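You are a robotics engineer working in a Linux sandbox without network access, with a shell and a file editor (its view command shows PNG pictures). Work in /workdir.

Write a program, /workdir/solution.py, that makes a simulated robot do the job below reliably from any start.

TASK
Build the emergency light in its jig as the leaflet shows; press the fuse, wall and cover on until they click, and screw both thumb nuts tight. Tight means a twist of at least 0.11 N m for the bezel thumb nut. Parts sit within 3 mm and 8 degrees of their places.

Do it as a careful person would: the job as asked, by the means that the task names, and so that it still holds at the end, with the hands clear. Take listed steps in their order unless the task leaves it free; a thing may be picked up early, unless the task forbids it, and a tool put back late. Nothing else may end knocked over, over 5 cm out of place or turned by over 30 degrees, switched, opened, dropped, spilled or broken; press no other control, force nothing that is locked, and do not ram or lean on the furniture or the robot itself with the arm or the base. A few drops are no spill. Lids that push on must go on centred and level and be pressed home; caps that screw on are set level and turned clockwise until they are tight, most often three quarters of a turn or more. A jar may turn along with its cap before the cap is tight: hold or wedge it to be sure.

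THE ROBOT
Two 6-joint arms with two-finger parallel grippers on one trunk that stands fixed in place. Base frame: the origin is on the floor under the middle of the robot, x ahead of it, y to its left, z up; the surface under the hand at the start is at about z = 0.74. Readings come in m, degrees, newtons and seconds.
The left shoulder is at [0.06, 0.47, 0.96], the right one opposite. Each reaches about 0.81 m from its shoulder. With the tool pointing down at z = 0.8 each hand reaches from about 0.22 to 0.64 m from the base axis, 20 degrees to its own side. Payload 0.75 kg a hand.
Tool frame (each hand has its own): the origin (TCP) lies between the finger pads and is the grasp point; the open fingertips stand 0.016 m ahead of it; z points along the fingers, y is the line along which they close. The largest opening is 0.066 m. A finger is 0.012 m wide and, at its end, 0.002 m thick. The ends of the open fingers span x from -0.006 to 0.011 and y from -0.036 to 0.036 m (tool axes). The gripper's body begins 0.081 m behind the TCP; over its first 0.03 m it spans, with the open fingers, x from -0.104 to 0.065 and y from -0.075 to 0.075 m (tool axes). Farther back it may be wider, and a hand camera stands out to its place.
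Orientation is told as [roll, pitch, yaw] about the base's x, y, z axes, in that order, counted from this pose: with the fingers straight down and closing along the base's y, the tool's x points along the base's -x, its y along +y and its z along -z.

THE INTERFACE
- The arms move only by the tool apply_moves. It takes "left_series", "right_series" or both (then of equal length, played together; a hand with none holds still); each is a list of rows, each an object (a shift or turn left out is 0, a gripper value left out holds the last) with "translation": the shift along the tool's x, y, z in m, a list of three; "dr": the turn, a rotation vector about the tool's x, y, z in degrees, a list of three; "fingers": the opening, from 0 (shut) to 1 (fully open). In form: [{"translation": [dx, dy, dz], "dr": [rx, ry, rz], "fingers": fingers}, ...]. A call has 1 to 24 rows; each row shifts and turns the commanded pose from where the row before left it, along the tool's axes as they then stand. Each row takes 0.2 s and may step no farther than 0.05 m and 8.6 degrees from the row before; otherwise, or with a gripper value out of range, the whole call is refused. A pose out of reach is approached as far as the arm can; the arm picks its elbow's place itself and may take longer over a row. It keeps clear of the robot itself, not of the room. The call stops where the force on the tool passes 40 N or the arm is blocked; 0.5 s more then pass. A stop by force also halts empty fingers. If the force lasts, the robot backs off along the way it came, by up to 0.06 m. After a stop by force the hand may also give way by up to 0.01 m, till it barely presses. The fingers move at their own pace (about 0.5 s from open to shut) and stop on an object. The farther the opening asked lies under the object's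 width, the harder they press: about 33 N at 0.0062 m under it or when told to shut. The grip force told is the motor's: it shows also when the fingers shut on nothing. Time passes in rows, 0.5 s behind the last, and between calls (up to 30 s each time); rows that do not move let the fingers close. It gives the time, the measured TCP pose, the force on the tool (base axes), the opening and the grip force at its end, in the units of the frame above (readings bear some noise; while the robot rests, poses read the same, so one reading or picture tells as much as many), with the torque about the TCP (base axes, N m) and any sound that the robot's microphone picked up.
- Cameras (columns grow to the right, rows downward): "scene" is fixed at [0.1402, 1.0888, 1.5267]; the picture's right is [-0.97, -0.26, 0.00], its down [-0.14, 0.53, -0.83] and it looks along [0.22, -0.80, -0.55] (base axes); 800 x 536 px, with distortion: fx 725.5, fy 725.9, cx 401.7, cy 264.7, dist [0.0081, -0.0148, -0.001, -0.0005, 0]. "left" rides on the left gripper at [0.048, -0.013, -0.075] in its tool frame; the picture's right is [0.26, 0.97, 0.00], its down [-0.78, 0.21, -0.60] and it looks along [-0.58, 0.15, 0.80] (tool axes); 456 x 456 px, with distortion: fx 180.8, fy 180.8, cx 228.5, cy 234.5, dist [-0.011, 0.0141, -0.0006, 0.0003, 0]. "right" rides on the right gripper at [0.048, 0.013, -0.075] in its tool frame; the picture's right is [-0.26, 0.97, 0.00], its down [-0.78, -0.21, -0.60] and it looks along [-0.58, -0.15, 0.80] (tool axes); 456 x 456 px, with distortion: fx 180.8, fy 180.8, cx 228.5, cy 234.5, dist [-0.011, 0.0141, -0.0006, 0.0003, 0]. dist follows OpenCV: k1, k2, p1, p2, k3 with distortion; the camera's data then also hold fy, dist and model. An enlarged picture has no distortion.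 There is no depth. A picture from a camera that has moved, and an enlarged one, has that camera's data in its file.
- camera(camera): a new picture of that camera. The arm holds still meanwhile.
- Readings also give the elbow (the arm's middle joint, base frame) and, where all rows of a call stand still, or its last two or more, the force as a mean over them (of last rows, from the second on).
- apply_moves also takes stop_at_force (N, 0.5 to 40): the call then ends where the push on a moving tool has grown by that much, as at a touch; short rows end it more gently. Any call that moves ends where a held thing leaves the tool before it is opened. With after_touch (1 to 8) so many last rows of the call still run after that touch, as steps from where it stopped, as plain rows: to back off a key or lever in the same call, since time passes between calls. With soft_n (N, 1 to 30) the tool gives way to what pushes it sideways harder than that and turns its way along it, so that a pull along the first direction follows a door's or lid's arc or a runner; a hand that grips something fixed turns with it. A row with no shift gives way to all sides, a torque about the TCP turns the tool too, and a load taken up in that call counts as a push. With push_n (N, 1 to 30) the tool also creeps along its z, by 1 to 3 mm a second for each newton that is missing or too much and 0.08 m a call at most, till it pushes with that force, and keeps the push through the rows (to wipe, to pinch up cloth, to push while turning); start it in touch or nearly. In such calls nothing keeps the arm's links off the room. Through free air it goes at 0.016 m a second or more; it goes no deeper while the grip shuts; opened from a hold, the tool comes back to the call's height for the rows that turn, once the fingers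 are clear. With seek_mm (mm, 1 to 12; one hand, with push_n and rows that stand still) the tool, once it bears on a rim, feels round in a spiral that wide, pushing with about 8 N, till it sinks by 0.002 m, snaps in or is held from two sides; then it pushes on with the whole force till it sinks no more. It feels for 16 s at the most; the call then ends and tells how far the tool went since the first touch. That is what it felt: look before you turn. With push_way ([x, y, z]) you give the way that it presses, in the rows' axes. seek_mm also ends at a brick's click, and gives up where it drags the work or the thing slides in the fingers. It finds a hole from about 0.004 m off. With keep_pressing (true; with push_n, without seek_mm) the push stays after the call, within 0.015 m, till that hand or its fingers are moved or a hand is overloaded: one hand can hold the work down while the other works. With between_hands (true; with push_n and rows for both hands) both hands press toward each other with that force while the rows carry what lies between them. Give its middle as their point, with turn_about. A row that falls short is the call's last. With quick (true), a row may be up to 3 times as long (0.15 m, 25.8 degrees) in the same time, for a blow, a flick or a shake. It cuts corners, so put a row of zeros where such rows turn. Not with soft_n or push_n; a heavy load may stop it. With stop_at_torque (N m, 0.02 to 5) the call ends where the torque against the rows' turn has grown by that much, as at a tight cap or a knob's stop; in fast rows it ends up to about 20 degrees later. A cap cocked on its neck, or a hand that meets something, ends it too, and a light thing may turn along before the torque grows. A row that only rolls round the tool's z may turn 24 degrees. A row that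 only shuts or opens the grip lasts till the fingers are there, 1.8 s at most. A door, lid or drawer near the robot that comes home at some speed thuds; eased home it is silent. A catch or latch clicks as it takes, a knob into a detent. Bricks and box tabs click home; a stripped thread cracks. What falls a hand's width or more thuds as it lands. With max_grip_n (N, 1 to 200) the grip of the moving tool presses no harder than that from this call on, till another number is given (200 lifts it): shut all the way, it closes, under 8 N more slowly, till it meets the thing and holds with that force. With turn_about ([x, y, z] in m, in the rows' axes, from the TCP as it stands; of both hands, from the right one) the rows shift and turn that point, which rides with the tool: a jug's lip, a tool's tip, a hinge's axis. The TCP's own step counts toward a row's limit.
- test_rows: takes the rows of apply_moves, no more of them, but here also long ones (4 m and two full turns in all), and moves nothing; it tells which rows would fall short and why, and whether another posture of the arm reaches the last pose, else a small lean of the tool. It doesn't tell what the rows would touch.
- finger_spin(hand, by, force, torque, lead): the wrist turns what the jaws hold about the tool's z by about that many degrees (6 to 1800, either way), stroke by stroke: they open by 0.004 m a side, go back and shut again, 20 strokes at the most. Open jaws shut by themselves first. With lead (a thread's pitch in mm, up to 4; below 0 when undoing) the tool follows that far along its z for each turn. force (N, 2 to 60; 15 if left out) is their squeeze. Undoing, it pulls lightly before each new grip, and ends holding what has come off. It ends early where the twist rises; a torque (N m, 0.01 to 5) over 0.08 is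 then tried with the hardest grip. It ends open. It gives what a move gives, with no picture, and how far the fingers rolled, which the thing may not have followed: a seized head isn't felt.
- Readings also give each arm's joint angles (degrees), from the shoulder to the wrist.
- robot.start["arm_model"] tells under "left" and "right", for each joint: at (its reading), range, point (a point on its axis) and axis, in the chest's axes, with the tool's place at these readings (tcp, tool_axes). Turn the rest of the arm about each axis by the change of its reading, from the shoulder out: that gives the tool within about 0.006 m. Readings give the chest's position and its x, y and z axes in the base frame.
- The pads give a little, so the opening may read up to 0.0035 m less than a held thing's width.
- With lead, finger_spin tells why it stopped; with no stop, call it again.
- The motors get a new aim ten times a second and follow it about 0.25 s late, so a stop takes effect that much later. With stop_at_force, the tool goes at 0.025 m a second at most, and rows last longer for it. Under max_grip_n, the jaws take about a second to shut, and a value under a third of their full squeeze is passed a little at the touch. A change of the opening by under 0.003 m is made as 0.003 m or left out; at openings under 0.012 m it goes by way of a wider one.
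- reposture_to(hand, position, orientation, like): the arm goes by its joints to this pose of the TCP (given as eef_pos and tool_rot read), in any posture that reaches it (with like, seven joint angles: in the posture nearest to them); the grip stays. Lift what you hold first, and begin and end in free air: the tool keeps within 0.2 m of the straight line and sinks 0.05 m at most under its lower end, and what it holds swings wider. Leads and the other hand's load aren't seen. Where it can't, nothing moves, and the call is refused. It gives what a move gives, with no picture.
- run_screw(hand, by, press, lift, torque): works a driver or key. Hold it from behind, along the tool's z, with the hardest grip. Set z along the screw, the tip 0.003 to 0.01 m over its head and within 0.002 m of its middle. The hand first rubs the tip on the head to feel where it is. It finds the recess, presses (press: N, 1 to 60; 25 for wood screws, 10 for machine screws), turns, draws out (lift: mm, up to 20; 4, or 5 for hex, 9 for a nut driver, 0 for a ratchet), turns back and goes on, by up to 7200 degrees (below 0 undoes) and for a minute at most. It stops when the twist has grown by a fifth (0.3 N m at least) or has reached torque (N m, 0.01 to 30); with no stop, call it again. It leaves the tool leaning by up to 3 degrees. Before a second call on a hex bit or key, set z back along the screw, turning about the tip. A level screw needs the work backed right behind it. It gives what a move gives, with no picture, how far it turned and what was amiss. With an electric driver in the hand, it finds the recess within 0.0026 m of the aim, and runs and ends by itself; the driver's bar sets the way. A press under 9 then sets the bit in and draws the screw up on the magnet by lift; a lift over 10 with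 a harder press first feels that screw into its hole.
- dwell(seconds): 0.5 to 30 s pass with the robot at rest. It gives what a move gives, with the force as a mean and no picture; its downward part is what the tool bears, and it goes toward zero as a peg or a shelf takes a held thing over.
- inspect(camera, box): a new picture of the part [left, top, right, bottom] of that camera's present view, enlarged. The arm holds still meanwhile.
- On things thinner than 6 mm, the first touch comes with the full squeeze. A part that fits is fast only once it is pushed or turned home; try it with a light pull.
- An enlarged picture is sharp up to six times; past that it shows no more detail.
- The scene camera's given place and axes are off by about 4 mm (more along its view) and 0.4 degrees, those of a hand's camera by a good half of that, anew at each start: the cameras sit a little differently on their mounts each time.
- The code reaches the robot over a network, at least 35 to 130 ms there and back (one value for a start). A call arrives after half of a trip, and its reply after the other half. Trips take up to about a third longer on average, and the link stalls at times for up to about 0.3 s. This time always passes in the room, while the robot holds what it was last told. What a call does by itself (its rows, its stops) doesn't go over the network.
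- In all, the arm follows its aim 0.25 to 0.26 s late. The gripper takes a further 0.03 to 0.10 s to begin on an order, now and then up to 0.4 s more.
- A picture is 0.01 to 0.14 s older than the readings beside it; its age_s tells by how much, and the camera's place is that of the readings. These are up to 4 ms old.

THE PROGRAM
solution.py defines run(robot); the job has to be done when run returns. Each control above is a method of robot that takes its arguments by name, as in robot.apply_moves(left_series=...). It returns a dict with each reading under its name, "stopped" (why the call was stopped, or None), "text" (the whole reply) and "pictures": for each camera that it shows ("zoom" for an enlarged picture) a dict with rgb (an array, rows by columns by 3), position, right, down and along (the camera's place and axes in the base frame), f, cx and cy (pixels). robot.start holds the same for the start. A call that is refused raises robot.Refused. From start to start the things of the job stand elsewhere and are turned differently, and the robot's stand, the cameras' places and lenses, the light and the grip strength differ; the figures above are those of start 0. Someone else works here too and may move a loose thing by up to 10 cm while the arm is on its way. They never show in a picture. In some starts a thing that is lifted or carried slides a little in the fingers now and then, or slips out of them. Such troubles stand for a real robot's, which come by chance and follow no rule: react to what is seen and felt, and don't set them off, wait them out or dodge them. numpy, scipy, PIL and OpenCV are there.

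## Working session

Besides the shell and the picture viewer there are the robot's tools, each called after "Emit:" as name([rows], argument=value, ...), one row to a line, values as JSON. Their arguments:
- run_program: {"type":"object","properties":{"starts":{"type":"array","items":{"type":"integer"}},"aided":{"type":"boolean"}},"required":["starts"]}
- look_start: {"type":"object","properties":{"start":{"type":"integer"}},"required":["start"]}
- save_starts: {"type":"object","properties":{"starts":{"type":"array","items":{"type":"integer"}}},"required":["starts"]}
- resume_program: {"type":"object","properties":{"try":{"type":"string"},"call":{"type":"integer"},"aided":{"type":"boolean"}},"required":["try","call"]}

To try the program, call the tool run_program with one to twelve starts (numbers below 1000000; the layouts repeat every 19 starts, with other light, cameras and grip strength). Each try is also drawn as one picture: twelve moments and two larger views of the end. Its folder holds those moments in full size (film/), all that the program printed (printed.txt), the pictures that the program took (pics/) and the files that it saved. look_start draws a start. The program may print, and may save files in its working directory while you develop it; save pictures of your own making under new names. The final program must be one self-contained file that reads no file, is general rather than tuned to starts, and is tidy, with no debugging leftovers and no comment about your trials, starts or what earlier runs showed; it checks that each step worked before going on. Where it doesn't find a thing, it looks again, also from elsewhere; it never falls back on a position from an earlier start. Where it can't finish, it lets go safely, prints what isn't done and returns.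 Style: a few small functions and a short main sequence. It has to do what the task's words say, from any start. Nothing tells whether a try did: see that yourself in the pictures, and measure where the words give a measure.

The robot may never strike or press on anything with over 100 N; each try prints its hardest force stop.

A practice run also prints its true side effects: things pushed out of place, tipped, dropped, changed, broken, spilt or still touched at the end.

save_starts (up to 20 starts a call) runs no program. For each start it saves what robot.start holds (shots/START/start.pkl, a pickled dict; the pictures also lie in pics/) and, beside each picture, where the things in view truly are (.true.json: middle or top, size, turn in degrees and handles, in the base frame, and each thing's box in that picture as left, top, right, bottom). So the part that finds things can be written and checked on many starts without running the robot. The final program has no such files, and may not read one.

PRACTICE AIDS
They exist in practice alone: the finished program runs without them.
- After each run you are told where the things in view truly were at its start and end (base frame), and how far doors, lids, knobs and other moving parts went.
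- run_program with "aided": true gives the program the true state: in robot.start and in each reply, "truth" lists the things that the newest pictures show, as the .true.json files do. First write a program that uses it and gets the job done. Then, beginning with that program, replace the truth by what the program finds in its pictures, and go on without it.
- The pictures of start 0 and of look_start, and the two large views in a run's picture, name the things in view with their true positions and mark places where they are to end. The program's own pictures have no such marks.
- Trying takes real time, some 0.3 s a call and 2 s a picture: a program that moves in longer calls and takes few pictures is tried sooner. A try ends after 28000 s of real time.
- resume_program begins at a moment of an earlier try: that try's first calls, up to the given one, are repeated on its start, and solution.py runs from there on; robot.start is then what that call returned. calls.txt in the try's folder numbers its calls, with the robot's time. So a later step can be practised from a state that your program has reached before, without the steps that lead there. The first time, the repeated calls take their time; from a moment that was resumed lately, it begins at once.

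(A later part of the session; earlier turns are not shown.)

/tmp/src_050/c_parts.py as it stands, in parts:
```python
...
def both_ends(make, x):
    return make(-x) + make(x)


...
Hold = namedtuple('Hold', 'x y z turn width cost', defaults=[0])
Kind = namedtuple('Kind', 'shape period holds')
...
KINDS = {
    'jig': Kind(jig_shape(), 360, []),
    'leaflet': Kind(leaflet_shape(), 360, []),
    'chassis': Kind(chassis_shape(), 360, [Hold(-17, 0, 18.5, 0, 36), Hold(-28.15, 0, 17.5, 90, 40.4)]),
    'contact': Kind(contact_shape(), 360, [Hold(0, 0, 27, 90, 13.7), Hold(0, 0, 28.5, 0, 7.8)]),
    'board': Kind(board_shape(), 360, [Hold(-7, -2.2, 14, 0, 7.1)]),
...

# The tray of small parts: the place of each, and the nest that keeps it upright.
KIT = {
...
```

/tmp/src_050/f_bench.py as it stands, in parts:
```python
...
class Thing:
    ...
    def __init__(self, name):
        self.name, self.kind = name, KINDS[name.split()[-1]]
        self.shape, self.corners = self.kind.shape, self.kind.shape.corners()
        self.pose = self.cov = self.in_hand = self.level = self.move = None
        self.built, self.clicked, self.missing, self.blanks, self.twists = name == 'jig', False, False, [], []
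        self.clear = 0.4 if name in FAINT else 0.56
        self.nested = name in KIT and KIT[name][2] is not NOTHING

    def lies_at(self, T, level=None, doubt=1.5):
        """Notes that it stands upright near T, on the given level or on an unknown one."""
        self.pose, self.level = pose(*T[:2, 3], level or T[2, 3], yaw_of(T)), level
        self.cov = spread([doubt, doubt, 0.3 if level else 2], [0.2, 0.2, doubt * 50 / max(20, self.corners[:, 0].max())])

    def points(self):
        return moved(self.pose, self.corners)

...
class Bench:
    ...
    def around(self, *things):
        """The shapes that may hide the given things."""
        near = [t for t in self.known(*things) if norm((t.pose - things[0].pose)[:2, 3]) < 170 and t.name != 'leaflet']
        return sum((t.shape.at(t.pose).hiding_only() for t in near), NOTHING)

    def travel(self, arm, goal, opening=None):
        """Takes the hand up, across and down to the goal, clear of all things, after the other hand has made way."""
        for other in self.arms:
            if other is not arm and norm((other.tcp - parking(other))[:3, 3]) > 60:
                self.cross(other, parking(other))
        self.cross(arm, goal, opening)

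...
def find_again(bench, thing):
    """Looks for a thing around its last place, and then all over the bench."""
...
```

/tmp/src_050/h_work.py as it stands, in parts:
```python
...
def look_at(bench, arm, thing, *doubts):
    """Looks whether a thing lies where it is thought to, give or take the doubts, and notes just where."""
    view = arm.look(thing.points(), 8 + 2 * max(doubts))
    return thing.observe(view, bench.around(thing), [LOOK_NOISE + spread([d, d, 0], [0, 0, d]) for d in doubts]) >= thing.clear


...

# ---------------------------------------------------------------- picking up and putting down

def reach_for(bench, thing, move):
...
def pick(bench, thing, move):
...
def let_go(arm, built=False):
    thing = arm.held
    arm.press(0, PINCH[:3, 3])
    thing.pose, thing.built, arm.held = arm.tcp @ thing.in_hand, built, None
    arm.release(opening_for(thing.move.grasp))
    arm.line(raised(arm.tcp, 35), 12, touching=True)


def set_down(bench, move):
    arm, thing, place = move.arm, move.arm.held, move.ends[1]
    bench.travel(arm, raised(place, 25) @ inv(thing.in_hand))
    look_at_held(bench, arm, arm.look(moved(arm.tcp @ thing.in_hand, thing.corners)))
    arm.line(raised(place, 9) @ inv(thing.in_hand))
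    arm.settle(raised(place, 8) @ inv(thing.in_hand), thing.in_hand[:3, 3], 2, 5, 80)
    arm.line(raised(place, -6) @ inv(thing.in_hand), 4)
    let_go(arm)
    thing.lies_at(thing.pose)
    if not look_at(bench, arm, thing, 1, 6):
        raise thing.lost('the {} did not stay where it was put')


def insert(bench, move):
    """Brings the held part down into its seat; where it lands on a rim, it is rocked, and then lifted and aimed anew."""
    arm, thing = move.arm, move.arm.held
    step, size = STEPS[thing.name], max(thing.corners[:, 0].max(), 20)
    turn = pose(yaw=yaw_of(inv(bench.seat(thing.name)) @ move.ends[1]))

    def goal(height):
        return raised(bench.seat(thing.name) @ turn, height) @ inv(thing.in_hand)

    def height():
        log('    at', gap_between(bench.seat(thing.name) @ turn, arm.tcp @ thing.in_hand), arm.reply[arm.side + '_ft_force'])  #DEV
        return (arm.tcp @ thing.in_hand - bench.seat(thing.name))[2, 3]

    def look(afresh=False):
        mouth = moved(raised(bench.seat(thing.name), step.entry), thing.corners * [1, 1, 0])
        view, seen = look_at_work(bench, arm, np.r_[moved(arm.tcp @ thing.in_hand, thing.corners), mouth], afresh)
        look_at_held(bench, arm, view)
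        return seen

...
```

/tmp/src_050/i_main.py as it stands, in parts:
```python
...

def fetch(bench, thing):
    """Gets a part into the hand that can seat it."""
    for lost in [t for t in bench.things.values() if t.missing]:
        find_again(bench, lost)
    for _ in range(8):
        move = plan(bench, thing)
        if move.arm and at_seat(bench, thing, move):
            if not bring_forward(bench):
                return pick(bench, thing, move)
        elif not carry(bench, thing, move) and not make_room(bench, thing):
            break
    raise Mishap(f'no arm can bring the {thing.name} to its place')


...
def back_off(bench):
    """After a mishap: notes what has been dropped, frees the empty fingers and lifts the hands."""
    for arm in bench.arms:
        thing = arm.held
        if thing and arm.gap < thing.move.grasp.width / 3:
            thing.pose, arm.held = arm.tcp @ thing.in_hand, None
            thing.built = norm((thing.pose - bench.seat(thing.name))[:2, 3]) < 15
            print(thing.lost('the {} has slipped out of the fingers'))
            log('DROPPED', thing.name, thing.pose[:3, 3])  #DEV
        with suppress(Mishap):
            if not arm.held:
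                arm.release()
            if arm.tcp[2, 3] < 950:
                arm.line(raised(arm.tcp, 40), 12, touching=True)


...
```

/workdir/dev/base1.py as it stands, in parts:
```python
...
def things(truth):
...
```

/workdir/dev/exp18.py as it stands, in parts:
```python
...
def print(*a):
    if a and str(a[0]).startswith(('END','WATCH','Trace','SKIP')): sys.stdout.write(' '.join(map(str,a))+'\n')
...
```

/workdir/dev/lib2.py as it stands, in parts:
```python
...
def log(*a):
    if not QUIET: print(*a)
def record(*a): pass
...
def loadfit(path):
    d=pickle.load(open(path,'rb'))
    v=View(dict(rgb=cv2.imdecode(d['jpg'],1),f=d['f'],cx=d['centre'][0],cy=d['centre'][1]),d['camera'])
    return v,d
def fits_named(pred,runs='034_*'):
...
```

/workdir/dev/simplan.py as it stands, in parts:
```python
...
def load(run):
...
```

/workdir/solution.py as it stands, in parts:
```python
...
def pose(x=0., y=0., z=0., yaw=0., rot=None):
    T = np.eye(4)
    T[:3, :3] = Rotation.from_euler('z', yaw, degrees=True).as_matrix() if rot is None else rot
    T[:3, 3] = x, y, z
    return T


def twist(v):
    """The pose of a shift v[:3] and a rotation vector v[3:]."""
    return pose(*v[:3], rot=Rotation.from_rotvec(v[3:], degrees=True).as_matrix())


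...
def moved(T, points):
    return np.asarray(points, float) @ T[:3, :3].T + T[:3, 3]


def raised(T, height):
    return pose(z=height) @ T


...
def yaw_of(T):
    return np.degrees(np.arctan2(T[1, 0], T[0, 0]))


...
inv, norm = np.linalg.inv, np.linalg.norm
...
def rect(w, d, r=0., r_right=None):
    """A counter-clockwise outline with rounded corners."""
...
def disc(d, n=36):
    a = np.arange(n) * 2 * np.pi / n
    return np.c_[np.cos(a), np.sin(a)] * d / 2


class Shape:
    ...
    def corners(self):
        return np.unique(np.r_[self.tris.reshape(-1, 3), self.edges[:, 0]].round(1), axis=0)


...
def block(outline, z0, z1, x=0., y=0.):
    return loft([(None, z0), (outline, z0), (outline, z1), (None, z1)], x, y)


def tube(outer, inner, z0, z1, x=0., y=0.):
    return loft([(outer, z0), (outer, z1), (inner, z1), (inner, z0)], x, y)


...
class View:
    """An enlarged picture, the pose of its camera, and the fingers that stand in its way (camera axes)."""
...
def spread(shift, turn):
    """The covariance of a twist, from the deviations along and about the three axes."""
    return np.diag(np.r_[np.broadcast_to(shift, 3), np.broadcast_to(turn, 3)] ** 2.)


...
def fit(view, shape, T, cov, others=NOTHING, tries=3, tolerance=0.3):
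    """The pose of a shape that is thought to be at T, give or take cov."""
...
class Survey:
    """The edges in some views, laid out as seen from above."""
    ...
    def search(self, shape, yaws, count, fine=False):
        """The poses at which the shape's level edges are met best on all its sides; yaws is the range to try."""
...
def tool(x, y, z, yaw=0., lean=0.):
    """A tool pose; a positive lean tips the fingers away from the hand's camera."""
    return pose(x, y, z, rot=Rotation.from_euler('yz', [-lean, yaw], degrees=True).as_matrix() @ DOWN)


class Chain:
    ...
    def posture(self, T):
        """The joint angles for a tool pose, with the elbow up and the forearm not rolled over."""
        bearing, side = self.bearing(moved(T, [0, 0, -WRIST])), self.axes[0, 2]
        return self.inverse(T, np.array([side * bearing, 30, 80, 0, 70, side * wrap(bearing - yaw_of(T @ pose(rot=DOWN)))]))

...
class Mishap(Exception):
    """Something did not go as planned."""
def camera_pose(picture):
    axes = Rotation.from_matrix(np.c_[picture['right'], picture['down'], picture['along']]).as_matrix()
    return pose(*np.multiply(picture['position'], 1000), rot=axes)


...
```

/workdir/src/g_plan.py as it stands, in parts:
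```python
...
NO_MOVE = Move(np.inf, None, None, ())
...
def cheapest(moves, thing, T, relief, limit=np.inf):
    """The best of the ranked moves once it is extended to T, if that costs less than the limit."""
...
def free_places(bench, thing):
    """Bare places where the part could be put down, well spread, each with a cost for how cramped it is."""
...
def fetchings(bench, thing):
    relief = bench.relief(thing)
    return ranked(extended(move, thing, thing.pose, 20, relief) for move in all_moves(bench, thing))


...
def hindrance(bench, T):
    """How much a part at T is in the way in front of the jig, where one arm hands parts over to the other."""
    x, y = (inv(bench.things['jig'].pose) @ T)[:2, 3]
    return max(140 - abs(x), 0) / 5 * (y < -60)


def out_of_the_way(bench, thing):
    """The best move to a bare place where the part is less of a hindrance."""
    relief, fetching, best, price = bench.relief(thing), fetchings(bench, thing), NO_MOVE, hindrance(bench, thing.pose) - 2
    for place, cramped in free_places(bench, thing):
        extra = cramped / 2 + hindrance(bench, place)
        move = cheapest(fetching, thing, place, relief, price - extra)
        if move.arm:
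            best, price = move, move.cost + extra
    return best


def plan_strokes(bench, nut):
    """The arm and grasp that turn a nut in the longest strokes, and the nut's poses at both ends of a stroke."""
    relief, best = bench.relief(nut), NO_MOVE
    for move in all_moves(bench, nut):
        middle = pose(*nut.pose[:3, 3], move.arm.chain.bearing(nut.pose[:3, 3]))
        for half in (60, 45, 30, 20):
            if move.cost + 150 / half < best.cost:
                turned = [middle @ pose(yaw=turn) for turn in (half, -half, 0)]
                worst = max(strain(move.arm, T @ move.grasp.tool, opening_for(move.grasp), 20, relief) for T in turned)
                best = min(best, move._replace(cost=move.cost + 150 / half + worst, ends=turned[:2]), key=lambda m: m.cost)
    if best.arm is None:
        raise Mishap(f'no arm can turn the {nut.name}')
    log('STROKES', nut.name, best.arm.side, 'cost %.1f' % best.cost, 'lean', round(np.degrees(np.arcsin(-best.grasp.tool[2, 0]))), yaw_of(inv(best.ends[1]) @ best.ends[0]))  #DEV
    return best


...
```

```bash
cd /workdir && cp solution.py /tmp/final_050.py && python - <<'EOF'
def edit(p, *pairs):
    s=open(p).read()
    for a,b in pairs:
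        assert s.count(a)==1,(p,a,s.count(a))
        s=s.replace(a,b)
    open(p,'w').write(s)

edit('src/c_parts.py', ('''# The tray of small parts:''', '''# The flat parts as they lie when they have fallen on their backs, with a hold near one end.
OVERTURNED = {
    'sink': Kind(block(rect(84, 44), 4, 20), 180, [Hold(32, 0, 10, 0, 44)]),
    'lens': Kind(block(rect(84, 43.7), 0, 8.4) + both_ends(lambda x: block(disc(32), 8.4, 13.4, x), 20.5), 180,
                 [Hold(32, 0, 2, 0, 43.7)]),
    'bezel': Kind(tube(rect(91.8, 51.8), rect(85, 45), 0, 12) + both_ends(lambda x: block(rect(19, 19.8), 0, 3.8, x), 55.5), 180,
                  [Hold(34, 0, 3, 0, 51.8)]),
}

# The tray of small parts:'''))

edit('src/f_bench.py', ('''        self.name, self.kind = name, KINDS[name.split()[-1]]
        self.shape, self.corners = self.kind.shape, self.kind.shape.corners()
        self.pose = self.cov = self.in_hand = self.level = self.move = None
        self.built, self.clicked, self.missing, self.blanks, self.twists = name == 'jig', False, False, [], []
''','''        self.name, self.built, self.blanks, self.twists = name, name == 'jig', [], []
        self.take_for(KINDS[name.split()[-1]])
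        self.pose = self.cov = self.in_hand = self.level = self.move = None
        self.clicked = self.missing = self.fallen = False
'''), ('''    def lies_at(self''','''    def take_for(self, kind):
        self.kind, self.shape, self.corners = kind, kind.shape, kind.shape.corners()

    def lies_at(self'''))

s=open('src/g_plan.py').read()
a=s.index('def out_of_the_way'); b=s.index('def plan_strokes')
s=s[:a]+'''def best_place(bench, thing, places, price=np.inf):
    """The best move of a part to one of the places, which have costs of their own, if that is less than the price."""
    relief, fetching, best = bench.relief(thing), fetchings(bench, thing), NO_MOVE
    for place, extra in places:
        move = cheapest(fetching, thing, place, relief, price - extra)
        if move.arm:
            best, price = move, move.cost + extra
    return best


def out_of_the_way(bench, thing):
    places = [(place, cramped / 2 + hindrance(bench, place)) for place, cramped in free_places(bench, thing)]
    return best_place(bench, thing, places, hindrance(bench, thing.pose) - 2)


def on_end(bench, thing):
    """The best move that stands a part on one end, so far past the upright that it tips over onto a bare place."""
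    swing = twist([0, 0, 0, 0, -105, 0])
    x, _, z = min(moved(swing, thing.corners), key=lambda corner: corner[2])
    leaning = pose(thing.corners[:, 0].max() - x, 0, -z) @ swing
    places = [(place @ pose(yaw=turn) @ leaning, cramped) for place, cramped in free_places(bench, thing) for turn in (0, 180)]
    return best_place(bench, thing, places)


'''+s[b:]
open('src/g_plan.py','w').write(s)

edit('src/h_work.py', ('''# ---------------------------------------------------------------- picking up and putting down
''','''def lies_on_its_back(bench, thing):
    """Looks from close by which way up a flat part lies, and takes it for that."""
    move = fetchings(bench, thing)[0]
    if np.isinf(move.cost):
        raise Mishap(f'no arm can reach the {thing.name}')
    bench.travel(move.arm, raised(move.ends[0] @ move.grasp.tool, 50), 66)
    view, kinds = move.arm.look(thing.points(), 14), (KINDS[thing.name], OVERTURNED[thing.name])
    fits = [fit(view, kind.shape, thing.pose, spread([4, 4, 3], [0.3, 0.3, 3]), bench.around(thing)) for kind in kinds]
    side = int(np.argmax([seen.points * (seen.match - 0.4) for seen in fits]))
    for kind, seen in zip(kinds, fits): record('side ' + thing.name, view, kind.shape, thing.pose, seen, bench.around(thing))  #DEV
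    if fits[side].match < thing.clear:
        raise thing.lost('the {} is not where it was')
    thing.take_for(kinds[side])
    thing.lies_at(fits[side].pose)
    return side == 1


# ---------------------------------------------------------------- picking up and putting down
'''), ('''def set_down(bench, move):
    arm, thing, place''','''def lower(bench, move):
    arm, thing, place'''), ('''    let_go(arm)
    thing.lies_at(thing.pose)
    if not look_at(bench, arm, thing, 1, 6):
        raise thing.lost('the {} did not stay where it was put')
''','''    let_go(arm)


def set_down(bench, move):
    thing = move.arm.held
    lower(bench, move)
    thing.lies_at(thing.pose)
    if not look_at(bench, move.arm, thing, 1, 6):
        raise thing.lost('the {} did not stay where it was put')


def turn_over(bench, thing):
    """Stands a part that lies on its back on one end, and lets it tip onto its foot."""
    move = on_end(bench, thing)
    if move.arm is None:
        raise Mishap(f'no arm can turn the {thing.name} over')
    log('TURN', thing.name, move.arm.side, round(move.cost, 1), 'lean', round(np.degrees(np.arcsin(-move.grasp.tool[2, 0]))), move.ends[1][:3, 3], move.arm.chain.posture(move.ends[1] @ move.grasp.tool))  #DEV
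    pick(bench, thing, move)
    lower(bench, move)
    thing.missing = True
'''))

edit('src/i_main.py', ('''def fetch(bench, thing):
    """Gets a part into the hand that can seat it."""
    for lost in [t for t in bench.things.values() if t.missing]:
        find_again(bench, lost)
''','''def recover(bench, thing):
    """Finds a lost part; one that has fallen on its back is turned over."""
    for _ in range(3):
        if thing.missing:
            thing.take_for(KINDS[thing.name.split()[-1]])
            find_again(bench, thing)
        if not (thing.fallen and thing.name in OVERTURNED and lies_on_its_back(bench, thing)):
            thing.fallen = False
            return
        print(f'the {thing.name} lies upside down')
        turn_over(bench, thing)
    raise Mishap(f'the {thing.name} does not come to lie on its foot')


def fetch(bench, thing):
    """Gets a part into the hand that can seat it."""
    for lost in [t for t in bench.things.values() if t.missing or t.fallen]:
        recover(bench, lost)
'''), ("thing.pose, arm.held = arm.tcp @ thing.in_hand, None\n","thing.pose, thing.fallen, arm.held = arm.tcp @ thing.in_hand, True, None\n"))
EOF
cat > /tmp/t54.py <<'EOF'
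exec(open('/workdir/dev/lib2.py').read())
QUIET=True
for name in ('lens','sink','bezel'):
    out=[]
    for run,k,nm,m,n,path in fits_named(lambda nm,m,n: nm==name and m>.4,'04[78]_*'):
        v,d=loadfit(path)
        if norm((v.camera-d['pose'])[:3,3])<125 or norm((v.camera-d['pose'])[:3,3])>190: continue
        T=pose(*(d['pose'][:3,3]+np.random.normal(0,1.5,3)),yaw_of(d['pose']))
        fits=[fit(v,kind.shape,T,spread([4,4,3],[.3,.3,3])) for kind in (KINDS[name],OVERTURNED[name])]
        out.append('%.2f/%d:%.2f/%d=%d:%d'%(fits[0].match,fits[0].points,fits[1].match,fits[1].points,*[f.points*(f.match-.4) for f in fits]))
    print(name,len(out),'  '.join(out))
for k in (590,610):
    j=json.load(open('/workdir/runs/050_start105/pics/%d_zoom.json'%k)); im=cv2.imread('/workdir/runs/050_start105/pics/%d_zoom.png'%k)[...,::-1]
    v=View(dict(j,rgb=np.ascontiguousarray(im)),camera_pose(j))
    for kind in (KINDS['lens'],OVERTURNED['lens']):
        fs=[fit(v,kind.shape,T,spread([5,5,6],[3,3,4])) for _,T in Survey([v]).search(kind.shape,(0,180),3)]
        f=max(fs,key=lambda f:f.match); print(k,round(f.match,2),f.points,f.pose[:3,3],round(f.points*(f.match-.4)))
EOF
export OMP_NUM_THREADS=1 OPENBLAS_NUM_THREADS=1; timeout 400 python /tmp/t54.py
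```

```text
lens 28 0.62/380:0.45/451=84:24  0.68/389:0.50/468=108:47  0.63/392:0.48/471=89:35  0.47/389:0.37/469=26:-14  0.58/394:0.45/471=69:21  0.58/421:0.45/498=76:24  0.52/381:0.48/451=47:35  0.66/392:0.50/467=103:48  0.64/397:0.44/477=96:19  0.53/397:0.45/472=51:23  0.51/406:0.47/489=45:34  0.65/392:0.49/479=96:42  0.65/392:0.48/472=96:39  0.56/392:0.43/465=62:15  0.52/371:0.46/456=44:28  0.41/385:0.41/461=4:5  0.63/389:0.54/465=91:64  0.42/541:0.36/598=12:-23  0.42/532:0.40/583=13:-1  0.58/391:0.46/471=72:28  0.51/391:0.45/465=42:23  0.62/397:0.48/477=88:37  0.65/429:0.47/514=108:38  0.44/378:0.35/461=15:-24  0.52/382:0.48/464=47:37  0.52/393:0.42/478=48:8  0.53/385:0.52/464=50:56  0.66/391:0.45/467=100:24
sink 40 0.80/731:0.96/249=294:138  0.75/719:0.89/246=251:119  0.73/730:0.85/249=238:111  0.76/733:0.85/249=262:111  0.75/746:0.79/244=264:95  0.77/1018:0.85/337=374:151  0.66/736:0.83/246=191:105  0.77/732:0.94/254=268:136  0.42/952:0.38/360=22:-7  0.72/732:0.84/249=235:109  0.76/758:0.89/247=269:122  0.84/1018:0.91/336=443:171  0.82/827:0.95/272=348:149  0.75/714:0.87/247=250:116  0.74/974:0.81/350=330:144  0.80/745:0.94/263=297:142  0.81/753:0.94/246=310:132  0.72/740:0.86/247=236:113  0.57/682:0.71/249=118:77  0.67/744:0.81/276=204:113  0.81/729:0.95/245=301:134  0.71/733:0.87/246=229:116  0.78/996:0.88/341=382:164  0.82/718:0.96/248=300:138  0.83/780:0.95/272=334:149  0.82/729:0.96/248=307:137  0.68/747:0.80/244=207:97  0.76/1017:0.86/336=370:154  0.76/777:0.94/253=277:137  0.80/1011:0.92/334=408:173  0.80/719:0.94/246=287:132  0.75/734:0.87/247=255:116  0.70/737:0.84/247=220:107  0.77/988:0.90/336=365:168  0.70/756:0.87/247=223:115  0.79/829:0.93/273=320:144  0.69/710:0.83/247=205:106  0.77/706:0.93/253=261:134  0.83/752:0.95/246=320:135  0.84/1013:0.96/333=449:186
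bezel 24 0.79/664:0.39/632=257:-9  0.77/672:0.30/663=246:-64  0.68/663:0.39/652=185:-5  0.80/680:0.34/677=274:-43  0.76/732:0.44/695=267:28  0.79/693:0.37/695=271:-20  0.73/676:0.42/671=225:15  0.80/645:0.38/666=260:-14  0.87/903:0.48/906=422:73  0.87/873:0.41/885=408:8  0.69/722:0.39/706=212:-9  0.75/607:0.35/630=214:-33  0.79/725:0.39/708=284:-7  0.77/638:0.36/631=238:-27  0.78/649:0.43/641=248:20  0.79/718:0.32/672=276:-55  0.72/674:0.39/693=216:-10  0.78/605:0.34/631=231:-37  0.73/649:0.32/675=213:-52  0.68/598:0.43/572=169:19  0.81/613:0.42/614=248:11  0.87/899:0.38/927=426:-22  0.89/860:0.36/865=421:-33  0.75/697:0.33/661=245:-48
590 0.68 390 [292.6   89.02 739.42] 108
590 0.5 476 [292.52  88.92 744.55] 47
610 0.59 389 [325.06  81.13 735.77] 75
610 0.59 528 [323.84  80.64 736.22] 102
```

```bash
cd /workdir; ls; wc -l src/*.py; md5sum solution.py /tmp/final_050.py; diff -r src /tmp/src_050 | head -300
```

```text
dev
final_candidate.py
pics
runs
shots
solution.py
src
start0
  133 src/a_geom.py
  252 src/b_vision.py
  183 src/c_parts.py
  132 src/d_chain.py
  218 src/e_arm.py
  342 src/f_bench.py
  172 src/g_plan.py
  281 src/h_work.py
  155 src/i_main.py
 1868 total
956da3719a586f277ab9202ed833df21  solution.py
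956da3719a586f277ab9202ed833df21  /tmp/final_050.py
diff -r src/c_parts.py /tmp/src_050/c_parts.py
132,140d131
< # The flat parts as they lie when they have fallen on their backs, with a hold near one end.
< OVERTURNED = {
<     'sink': Kind(block(rect(84, 44), 4, 20), 180, [Hold(32, 0, 10, 0, 44)]),
<     'lens': Kind(block(rect(84, 43.7), 0, 8.4) + both_ends(lambda x: block(disc(32), 8.4, 13.4, x), 20.5), 180,
<                  [Hold(32, 0, 2, 0, 43.7)]),
<     'bezel': Kind(tube(rect(91.8, 51.8), rect(85, 45), 0, 12) + both_ends(lambda x: block(rect(19, 19.8), 0, 3.8, x), 55.5), 180,
<                   [Hold(34, 0, 3, 0, 51.8)]),
< }
< 
diff -r src/f_bench.py /tmp/src_050/f_bench.py
15,16c15,16
<         self.name, self.built, self.blanks, self.twists = name, name == 'jig', [], []
<         self.take_for(KINDS[name.split()[-1]])
---
>         self.name, self.kind = name, KINDS[name.split()[-1]]
>         self.shape, self.corners = self.kind.shape, self.kind.shape.corners()
18c18
<         self.clicked = self.missing = self.fallen = False
---
>         self.built, self.clicked, self.missing, self.blanks, self.twists = name == 'jig', False, False, [], []
21,23d20
< 
<     def take_for(self, kind):
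<         self.kind, self.shape, self.corners = kind, kind.shape, kind.shape.corners()
diff -r src/g_plan.py /tmp/src_050/g_plan.py
127,130c127,131
< def best_place(bench, thing, places, price=np.inf):
<     """The best move of a part to one of the places, which have costs of their own, if that is less than the price."""
<     relief, fetching, best = bench.relief(thing), fetchings(bench, thing), NO_MOVE
<     for place, extra in places:
---
> def out_of_the_way(bench, thing):
>     """The best move to a bare place where the part is less of a hindrance."""
>     relief, fetching, best, price = bench.relief(thing), fetchings(bench, thing), NO_MOVE, hindrance(bench, thing.pose) - 2
>     for place, cramped in free_places(bench, thing):
>         extra = cramped / 2 + hindrance(bench, place)
135,148d135
< 
< 
< def out_of_the_way(bench, thing):
<     places = [(place, cramped / 2 + hindrance(bench, place)) for place, cramped in free_places(bench, thing)]
<     return best_place(bench, thing, places, hindrance(bench, thing.pose) - 2)
< 
< 
< def on_end(bench, thing):
<     """The best move that stands a part on one end, so far past the upright that it tips over onto a bare place."""
<     swing = twist([0, 0, 0, 0, -105, 0])
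<     x, _, z = min(moved(swing, thing.corners), key=lambda corner: corner[2])
<     leaning = pose(thing.corners[:, 0].max() - x, 0, -z) @ swing
<     places = [(place @ pose(yaw=turn) @ leaning, cramped) for place, cramped in free_places(bench, thing) for turn in (0, 180)]
<     return best_place(bench, thing, places)
diff -r src/h_work.py /tmp/src_050/h_work.py
61,77d60
< def lies_on_its_back(bench, thing):
<     """Looks from close by which way up a flat part lies, and takes it for that."""
<     move = fetchings(bench, thing)[0]
<     if np.isinf(move.cost):
<         raise Mishap(f'no arm can reach the {thing.name}')
<     bench.travel(move.arm, raised(move.ends[0] @ move.grasp.tool, 50), 66)
<     view, kinds = move.arm.look(thing.points(), 14), (KINDS[thing.name], OVERTURNED[thing.name])
<     fits = [fit(view, kind.shape, thing.pose, spread([4, 4, 3], [0.3, 0.3, 3]), bench.around(thing)) for kind in kinds]
<     side = int(np.argmax([seen.points * (seen.match - 0.4) for seen in fits]))
<     for kind, seen in zip(kinds, fits): record('side ' + thing.name, view, kind.shape, thing.pose, seen, bench.around(thing))  #DEV
<     if fits[side].match < thing.clear:
<         raise thing.lost('the {} is not where it was')
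<     thing.take_for(kinds[side])
<     thing.lies_at(fits[side].pose)
<     return side == 1
< 
< 
133c116
< def lower(bench, move):
---
> def set_down(bench, move):
141,145d123
< 
< 
< def set_down(bench, move):
<     thing = move.arm.held
<     lower(bench, move)
147c125
<     if not look_at(bench, move.arm, thing, 1, 6):
---
>     if not look_at(bench, arm, thing, 1, 6):
149,159d126
< 
< 
< def turn_over(bench, thing):
<     """Stands a part that lies on its back on one end, and lets it tip onto its foot."""
<     move = on_end(bench, thing)
<     if move.arm is None:
<         raise Mishap(f'no arm can turn the {thing.name} over')
<     log('TURN', thing.name, move.arm.side, round(move.cost, 1), 'lean', round(np.degrees(np.arcsin(-move.grasp.tool[2, 0]))), move.ends[1][:3, 3], move.arm.chain.posture(move.ends[1] @ move.grasp.tool))  #DEV
<     pick(bench, thing, move)
<     lower(bench, move)
<     thing.missing = True
diff -r src/i_main.py /tmp/src_050/i_main.py
30,43d29
< def recover(bench, thing):
<     """Finds a lost part; one that has fallen on its back is turned over."""
<     for _ in range(3):
<         if thing.missing:
<             thing.take_for(KINDS[thing.name.split()[-1]])
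<             find_again(bench, thing)
<         if not (thing.fallen and thing.name in OVERTURNED and lies_on_its_back(bench, thing)):
<             thing.fallen = False
<             return
<         print(f'the {thing.name} lies upside down')
<         turn_over(bench, thing)
<     raise Mishap(f'the {thing.name} does not come to lie on its foot')
< 
< 
46,47c32,33
<     for lost in [t for t in bench.things.values() if t.missing or t.fallen]:
<         recover(bench, lost)
---
>     for lost in [t for t in bench.things.values() if t.missing]:
>         find_again(bench, lost)
112c98
<             thing.pose, thing.fallen, arm.held = arm.tcp @ thing.in_hand, True, None
---
>             thing.pose, arm.held = arm.tcp @ thing.in_hand, None
```

```bash
cd /workdir; cat src/h_work.py src/i_main.py
```

```text
# ---------------------------------------------------------------- looking at the work

FIRM_HOLD = spread([0.5, 0.25, 0.5], [0.7, 1, 0.7])
LOOSE_HOLD = spread([4.5, 0.5, 4], [2, 6, 2])
SLID_DOWN = spread([0, 0, 6], 0)


def look_at(bench, arm, thing, *doubts):
    """Looks whether a thing lies where it is thought to, give or take the doubts, and notes just where."""
    view = arm.look(thing.points(), 8 + 2 * max(doubts))
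    return thing.observe(view, bench.around(thing), [LOOK_NOISE + spread([d, d, 0], [0, 0, d]) for d in doubts]) >= thing.clear


def look_at_work(bench, arm, points, afresh=False):
    """A view of the points, by which the jig with all that is built in it is put right for this arm's posture."""
    view, jig = arm.look(points, 25 if afresh else 12), bench.things['jig']
    held = arm.held.shape.at(arm.tcp @ arm.held.in_hand) if arm.held else NOTHING
    guess = pose(*jig.pose[:2, 3], TABLE, yaw_of(jig.pose)) if afresh else jig.pose
    doubt = spread([2.5, 2.5, 1.2], [0.3, 0.3, 1]) if afresh else spread([0.7, 0.7, 0.5], [0.15, 0.15, 0.4])
    seen = fit(view, bench.work(), guess, carried(doubt, inv(guess) @ pose(*np.mean(points, 0))), held)
    record('work', view, bench.work(), guess, seen, held)  #DEV
    if seen.match > 0.3:
        bench.move_work(seen.pose)
    return view, seen.match > 0.3 and seen.points > 100


def look_at_held(bench, arm, view):
    """Corrects where the part sits in the fingers, be it where it was or slid a little."""
    thing = arm.held
    thing.pose, frame = arm.tcp @ thing.in_hand, inv(thing.in_hand) @ PINCH
    covs = carried(FIRM_HOLD, frame), carried(FIRM_HOLD, frame) + SLID_DOWN, carried(LOOSE_HOLD, frame)
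    fits = [fit(view, thing.shape, thing.pose, cov, bench.around(thing)) for cov in covs]
    seen = fits[likeliest(fits)]
    record('held ' + thing.name, view, thing.shape, thing.pose, seen, bench.around(thing))  #DEV
    log('   held', [round(float(f.match), 2) for f in fits])  #DEV
    if seen.match > 0.7 * thing.clear:
        thing.pose, thing.in_hand = seen.pose, inv(arm.tcp) @ seen.pose


def look_at_seated(bench, arm, thing, afresh=False):
    """Notes how a part sits that has just been let go; gives its shift and turn from the seat, or None if it is not seen."""
    thing.built = False
    view, _ = look_at_work(bench, arm, np.r_[thing.points(), moved(bench.seat(thing.name), thing.corners)], afresh)
    seat, others = bench.seat(thing.name), bench.around(thing)
    turn = pose(yaw=round(yaw_of(inv(seat) @ thing.pose) / thing.kind.period) * thing.kind.period)
    fits = [fit(view, thing.shape, seat, spread([0.4, 0.4, 0.5], 0.7), others),
            fit(view, thing.shape, raised(seat, 3), spread([0.5, 0.5, 4], 1.5), others),
            fit(view, thing.shape, thing.pose @ inv(turn), spread(2.5, 3), others)]
    seen, thing.built = fits[likeliest(fits)], True
    record('seated ' + thing.name, view, thing.shape, seat, seen, others)  #DEV
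    log('   seated', [(round(float(f.match), 2), untwist(inv(seat) @ f.pose)) for f in fits])  #DEV
    log('   truth', truth_of(thing), truth_of(bench.things['chassis']))  #DEV
    if seen.match > thing.clear:
        off = untwist(inv(seat) @ seen.pose)
        thing.pose, thing.cov, thing.missing = seat if norm(off) < 1 else seen.pose, spread(0.5, 0.7), False
        return off


def lies_on_its_back(bench, thing):
    """Looks from close by which way up a flat part lies, and takes it for that."""
    move = fetchings(bench, thing)[0]
    if np.isinf(move.cost):
        raise Mishap(f'no arm can reach the {thing.name}')
    bench.travel(move.arm, raised(move.ends[0] @ move.grasp.tool, 50), 66)
    view, kinds = move.arm.look(thing.points(), 14), (KINDS[thing.name], OVERTURNED[thing.name])
    fits = [fit(view, kind.shape, thing.pose, spread([4, 4, 3], [0.3, 0.3, 3]), bench.around(thing)) for kind in kinds]
    side = int(np.argmax([seen.points * (seen.match - 0.4) for seen in fits]))
    for kind, seen in zip(kinds, fits): record('side ' + thing.name, view, kind.shape, thing.pose, seen, bench.around(thing))  #DEV
    if fits[side].match < thing.clear:
        raise thing.lost('the {} is not where it was')
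    thing.take_for(kinds[side])
    thing.lies_at(fits[side].pose)
    return side == 1


# ---------------------------------------------------------------- picking up and putting down

def reach_for(bench, thing, move):
    """Brings the open fingers down on both sides of a part."""
    arm, grasp, tip = move.arm, move.grasp, PINCH[:3, 3]
    thing.pose = move.ends[0]
    depth = thing.corners[:, 2].max() - (grasp.tool @ PINCH)[2, 3]

    def hold(height=0.):
        return raised(thing.pose @ grasp.tool, height)

    bench.travel(arm, hold(depth + 40), 66)
    if not look_at(bench, arm, thing, 3, 9):
        thing.blanks.append(thing.pose)
        raise thing.lost('the {} is not where it was')
    relief, openings = bench.relief(thing), [min(opening_for(grasp) + more, 66) for more in (10, 5, 0)]
    if norm(gap_between(move.ends[0], thing.pose)) > 10 and np.isinf(strain(arm, hold(), openings[-1], 20, relief)):
        raise Mishap(f'the {thing.name} has been moved')
    opening = max(openings, key=lambda gap: min(relief.margin(moved(hold(), hand_points(gap)[0])), 4))
    arm.balks.append(hold())
    for attempt in range(3):
        arm.line(hold(min(depth, 20) + 8), opening=opening, touching=attempt > 0)
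        if not look_at(bench, arm, thing, attempt) and look_at(bench, arm, thing, 6):
            continue
        arm.settle(hold(min(depth, 20) + 6), tip, 1.2, 4)
        arm.line(hold(0.5), 10)
        log('   down', opening, gap_between(hold() @ PINCH, arm.tcp @ PINCH))  #DEV
        if (arm.tcp - hold())[2, 3] < 5:
            arm.settle(hold(), tip, 0.9, 1.2, tries=3)
            look_at(bench, arm, thing, 0)
            arm.balks.pop()
            return
    raise thing.lost('the fingers do not get down beside the {}')


def pick(bench, thing, move):
    arm, grasp = move.arm, move.grasp
    reach_for(bench, thing, move)
    slip = untwist(inv(arm.tcp @ PINCH) @ thing.pose @ grasp.tool @ PINCH)
    arm.clamp()
    log('  gripped', thing.name, 'gap %.1f' % arm.gap, 'width', grasp.width, 'slip', slip, arm.reply[arm.side + '_grip_force'])  #DEV
    if not -4.5 < arm.gap - grasp.width < 2.5:
        raise thing.lost('the fingers missed the {}')
    thing.in_hand = PINCH @ twist(slip * [1, 0, 1, 0, 1, 0]) @ inv(grasp.tool @ PINCH)
    arm.held, thing.move, thing.built, thing.blanks = thing, move._replace(ends=(thing.pose, move.ends[1])), False, []


def let_go(arm, built=False):
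    thing = arm.held
    arm.press(0, PINCH[:3, 3])
    thing.pose, thing.built, arm.held = arm.tcp @ thing.in_hand, built, None
    arm.release(opening_for(thing.move.grasp))
    arm.line(raised(arm.tcp, 35), 12, touching=True)


def lower(bench, move):
    arm, thing, place = move.arm, move.arm.held, move.ends[1]
    bench.travel(arm, raised(place, 25) @ inv(thing.in_hand))
    look_at_held(bench, arm, arm.look(moved(arm.tcp @ thing.in_hand, thing.corners)))
    arm.line(raised(place, 9) @ inv(thing.in_hand))
    arm.settle(raised(place, 8) @ inv(thing.in_hand), thing.in_hand[:3, 3], 2, 5, 80)
    arm.line(raised(place, -6) @ inv(thing.in_hand), 4)
    let_go(arm)


def set_down(bench, move):
    thing = move.arm.held
    lower(bench, move)
    thing.lies_at(thing.pose)
    if not look_at(bench, move.arm, thing, 1, 6):
        raise thing.lost('the {} did not stay where it was put')


def turn_over(bench, thing):
    """Stands a part that lies on its back on one end, and lets it tip onto its foot."""
    move = on_end(bench, thing)
    if move.arm is None:
        raise Mishap(f'no arm can turn the {thing.name} over')
    log('TURN', thing.name, move.arm.side, round(move.cost, 1), 'lean', round(np.degrees(np.arcsin(-move.grasp.tool[2, 0]))), move.ends[1][:3, 3], move.arm.chain.posture(move.ends[1] @ move.grasp.tool))  #DEV
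    pick(bench, thing, move)
    lower(bench, move)
    thing.missing = True


def insert(bench, move):
    """Brings the held part down into its seat; where it lands on a rim, it is rocked, and then lifted and aimed anew."""
    arm, thing = move.arm, move.arm.held
    step, size = STEPS[thing.name], max(thing.corners[:, 0].max(), 20)
    turn = pose(yaw=yaw_of(inv(bench.seat(thing.name)) @ move.ends[1]))

    def goal(height):
        return raised(bench.seat(thing.name) @ turn, height) @ inv(thing.in_hand)

    def height():
        log('    at', gap_between(bench.seat(thing.name) @ turn, arm.tcp @ thing.in_hand), arm.reply[arm.side + '_ft_force'])  #DEV
        return (arm.tcp @ thing.in_hand - bench.seat(thing.name))[2, 3]

    def look(afresh=False):
        mouth = moved(raised(bench.seat(thing.name), step.entry), thing.corners * [1, 1, 0])
        view, seen = look_at_work(bench, arm, np.r_[moved(arm.tcp @ thing.in_hand, thing.corners), mouth], afresh)
        look_at_held(bench, arm, view)
        return seen

    bench.travel(arm, goal(step.drop + 22))
    if not look(afresh=True):
        bench.travel(arm, pose(-75) @ goal(step.drop + 40))
        if not look(afresh=True) and work_has_moved(bench, next(other for other in bench.arms if other is not arm)):
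            thing.send_back()
            raise Mishap('the jig has been moved')
        bench.travel(arm, goal(step.drop + 22))
    if step.drop > step.entry + 5:
        arm.line(goal(step.drop + 6))
        arm.settle(goal(step.drop + 5), thing.in_hand[:3, 3], 1.2, 4, size)
    inward, clicks = pose(*0.7 * unit((arm.chain.shoulder - arm.tcp[:3, 3])[:2])), arm.clicks
    for attempt in range(6):
        entered = max(step.entry - (1.3 if thing.name in PRESSES else 2.5), 1.5 + 0.25 * attempt)
        arm.line(goal(step.entry + 7), 10, touching=attempt > 0)
        look()
        arm.settle(goal(step.entry + 4), thing.in_hand[:3, 3], 1.1, 3, size, 1)
        arm.wiggle(inward @ goal(step.entry - 6), 8, 1.3 + 0.15 * attempt)
        if entered < height() < step.entry + 3:
            log('    ROCK')  #DEV
            arm.rock(goal(height()), thing.in_hand[:3, 3])
        if height() < entered and norm((arm.tcp @ thing.in_hand - bench.seat(thing.name))[:2, 3]) < 5:
            break
    else:
        if not thing.nested:
            thing.send_back()
        raise Mishap(f'the {thing.name} does not go in')
    with suppress(Mishap):
        if height() > 1:
            arm.wiggle(goal(-4), step.entry - 1, 0.5, 1 + (step.entry > 12), touching=True)
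        if height() > 2 and thing.name not in PRESSES:
            log('    ROCK2')  #DEV
            arm.rock(goal(height()), thing.in_hand[:3, 3])
        for force in (5, 8):
            if height() > 1.5 and 'nut' not in thing.name:
                arm.press(force, PINCH[:3, 3])
        if thing.name in ('fuse', 'cover') and arm.clicks == clicks:
            arm.press_to_click(PINCH[:3, 3])
    log('  INSERT', thing.name, height(), 'attempt', attempt)  #DEV
    let_go(arm, built=True)
    thing.clicked = arm.clicks > clicks


def press_home(bench, thing):
    """Presses on the middle of a part, harder and harder, until it clicks."""
    move = cheapest(all_moves(bench, thing, PRESSES[thing.name]), thing, thing.pose, bench.relief(thing))
    if move.arm is None:
        raise Mishap(f'no arm can press the {thing.name}')
    arm, tip, spot, gap = move.arm, PINCH[:3, 3], inv(thing.pose) @ move.ends[0] @ move.grasp.tool, move.grasp.width
    bench.travel(arm, raised(thing.pose @ spot, 25), gap)
    look_at_work(bench, arm, thing.points(), afresh=True)
    arm.line(raised(thing.pose @ spot, 10))
    arm.settle(raised(thing.pose @ spot, 9), tip, 1.2, 3)
    arm.line(raised(thing.pose @ spot, 0 if gap else -4), 4)
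    clicks = arm.clicks
    if gap:
        arm.clamp(outward=True)
        log('    spread', arm.gap, gap_between(thing.pose @ spot @ PINCH, arm.tcp @ PINCH))  #DEV
    arm.press_to_click(tip)
    thing.clicked |= arm.clicks > clicks
    arm.press(0, tip)
    arm.release()
    arm.line(raised(arm.tcp, 30), 12, touching=True)
    return arm


def screw_down(bench, nut):
    """Turns a nut in strokes about its stud, until it is down and the twist has grown by more than makes it tight."""
    move = plan_strokes(bench, nut)
    arm, first, sweep = move.arm, yaw_of(move.ends[0]), yaw_of(inv(move.ends[1]) @ move.ends[0])
    yaws, lead = np.linspace(first, first - sweep, 1 + int(sweep / 7.5)), np.zeros(3)

    def hold(yaw, height=0.):
        return pose(*(nut.pose[:3, 3] + lead + (0, 0, height)), yaw) @ move.grasp.tool

    def height():
        view, _ = look_at_work(bench, arm, nut.points())
        nut.observe(view, bench.around(nut), [spread(0.6, 0.15)])
        return (nut.pose - bench.seat(nut.name))[2, 3]

    nut.lies_at(nut.pose)
    reach_for(bench, nut, move)
    now = height()
    down = max(now, 0) - THREAD / 2
    for stroke in range(int(9 * 360 / sweep)):
        miss = gap_between(hold(first) @ PINCH, arm.tcp @ PINCH)[:3] + lead
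        if stroke:
            arm.clamp()
            if arm.gap < move.grasp.width - 6:
                raise nut.lost('the {} is not on its stud')
        arm.trace([hold(yaw, -1.5) for yaw in yaws[1:]], touching=True)
        nut.twists.append(arm.reply[arm.side + '_moment'][2])
        force = arm.reply[arm.side + '_grip_force'], arm.gap  #DEV
        arm.release(opening_for(move.grasp))
        lead -= 0.5 * miss
        arm.trace([hold(yaw) for yaw in yaws[-2::-1]], touching=True)
        if stroke % 2:
            now = height()
        log('  stroke', stroke, 'twist', nut.twists[-1], 'left %.1f' % (now + THREAD), 'miss', miss, force)  #DEV
        if now < down and min(nut.twists[-3:]) > np.median(nut.twists[:9]) + TIGHT:
            return arm.line(raised(arm.tcp, 35), 12, touching=True)
    raise Mishap(f'the {nut.name} does not get tight')


# ---------------------------------------------------------------- the job

def carry(bench, thing, move):
    """Takes a part to another place on the bench; tells whether there was a move to do that by."""
    if move.arm:
        log('CARRY', thing.name, move.arm.side, round(move.cost, 1), thing.pose[:2, 3], move.ends[1][:2, 3])  #DEV
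        pick(bench, thing, move)
        set_down(bench, move)
    return move.arm is not None


def at_seat(bench, thing, move):
    return norm((move.ends[1] - bench.seat(thing.name))[:3, 3]) < 15


def make_room(bench, thing):
    """Takes one other part away from the front of the jig; tells whether it could."""
    return any(carry(bench, other, out_of_the_way(bench, other))
               for other in bench.loose() if other is not thing and hindrance(bench, other.pose) > 4)


def bring_forward(bench):
    """Moves one part that the work would put out of reach; tells whether it did."""
    return any(carry(bench, thing, detour(bench, thing, seatings(bench, thing)))
               for thing in bench.loose() if in_the_shade(bench, thing))


def recover(bench, thing):
    """Finds a lost part; one that has fallen on its back is turned over."""
    for _ in range(3):
        if thing.missing:
            thing.take_for(KINDS[thing.name.split()[-1]])
            find_again(bench, thing)
        if not (thing.fallen and thing.name in OVERTURNED and lies_on_its_back(bench, thing)):
            thing.fallen = False
            return
        print(f'the {thing.name} lies upside down')
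        turn_over(bench, thing)
    raise Mishap(f'the {thing.name} does not come to lie on its foot')


def fetch(bench, thing):
    """Gets a part into the hand that can seat it."""
    for lost in [t for t in bench.things.values() if t.missing or t.fallen]:
        recover(bench, lost)
    for _ in range(8):
        move = plan(bench, thing)
        if move.arm and at_seat(bench, thing, move):
            if not bring_forward(bench):
                return pick(bench, thing, move)
        elif not carry(bench, thing, move) and not make_room(bench, thing):
            break
    raise Mishap(f'no arm can bring the {thing.name} to its place')


def in_place(off, proud=0.):
    """Whether a part is near enough to its seat, if it may stand that much higher."""
    return off is not None and norm([*off[:2], max(off[2] - proud, 0)]) < 2.4 and norm(off[3:]) < 5.5


def sits_well(bench, arm, thing, afresh=False):
    """Looks whether a part sits in its place; one that clicks is pressed until it does."""
    off = look_at_seated(bench, arm, thing, afresh)
    for _ in range(3):
        if thing.name in PRESSES and not thing.clicked and in_place(off, 4):
            off = look_at_seated(bench, press_home(bench, thing), thing)
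    log('RESULT', thing.name, off, thing.clicked)  #DEV
    if thing.name in PRESSES:
        return thing.clicked or (in_place(off) and off[2] < 0.5)
    return in_place(off)


def second_look(bench, thing):
    """Whether a part that has been put in sits well after all, as seen from one arm or the other."""
    thing.missing = True
    for arm in sorted(bench.arms, key=lambda arm: arm is not thing.move.arm):
        bench.view_of(arm, thing.points().mean(0), 150)
        if sits_well(bench, arm, thing, afresh=True):
            thing.missing = False
            return True
    return False


def fit_part(bench, thing):
    """Takes a part from wherever it is, in a hand, askew in its seat or on the bench, to its seat."""
    for arm in bench.arms:
        if arm.held and not (arm.held is thing and at_seat(bench, thing, thing.move)):
            set_down(bench, arm.held.move)
    if thing.built and second_look(bench, thing):
        return
    if all(arm.held is None for arm in bench.arms):
        fetch(bench, thing)
    checkpoint('held ' + thing.name, bench)  #DEV
    insert(bench, thing.move)
    if not sits_well(bench, thing.move.arm, thing):
        raise Mishap(f'the {thing.name} does not sit in its place')


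def tighten(bench, nut):
    if nut.missing or not nut.built:
        fit_part(bench, nut)
    screw_down(bench, nut)


def back_off(bench):
    """After a mishap: notes what has been dropped, frees the empty fingers and lifts the hands."""
    for arm in bench.arms:
        thing = arm.held
        if thing and arm.gap < thing.move.grasp.width / 3:
            thing.pose, thing.fallen, arm.held = arm.tcp @ thing.in_hand, True, None
            thing.built = norm((thing.pose - bench.seat(thing.name))[:2, 3]) < 15
            print(thing.lost('the {} has slipped out of the fingers'))
            log('DROPPED', thing.name, thing.pose[:3, 3])  #DEV
        with suppress(Mishap):
            if not arm.held:
                arm.release()
            if arm.tcp[2, 3] < 950:
                arm.line(raised(arm.tcp, 40), 12, touching=True)


def persist(bench, step, *things):
    """Tries a step again and again; tells whether it came off."""
    for _ in range(8):
        try:
            step(bench, *things)
            return True
        except (Mishap, LookupError, ValueError, cv2.error) as trouble:
            print(trouble)
            log('MISHAP', trouble)  #DEV
            back_off(bench)
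    return False


def clear_away(bench):
    """Puts back what a hand still holds, and takes both hands off the work."""
    for arm in bench.arms:
        if arm.held:
            arm.held.send_back()
            set_down(bench, arm.held.move)
    for arm in bench.arms:
        bench.cross(arm, parking(arm))


def run(robot):
    bench = Bench(robot)
    steps = [('find the jig', learn_arms), ('find the parts', take_stock)]
    steps += [(f'fit the {name}', fit_part, bench.things[name]) for name in STEPS]
    steps += [(f'tighten the {name}', tighten, bench.things[name]) for name in ('left nut', 'right nut')]
    while steps and persist(bench, *steps[0][1:]):
        checkpoint('after ' + steps[0][0], bench)  #DEV
        steps.pop(0)
    persist(bench, clear_away)
    print('Not done: ' + ', '.join(step[0] for step in steps) if steps else 'The light is built.')
```

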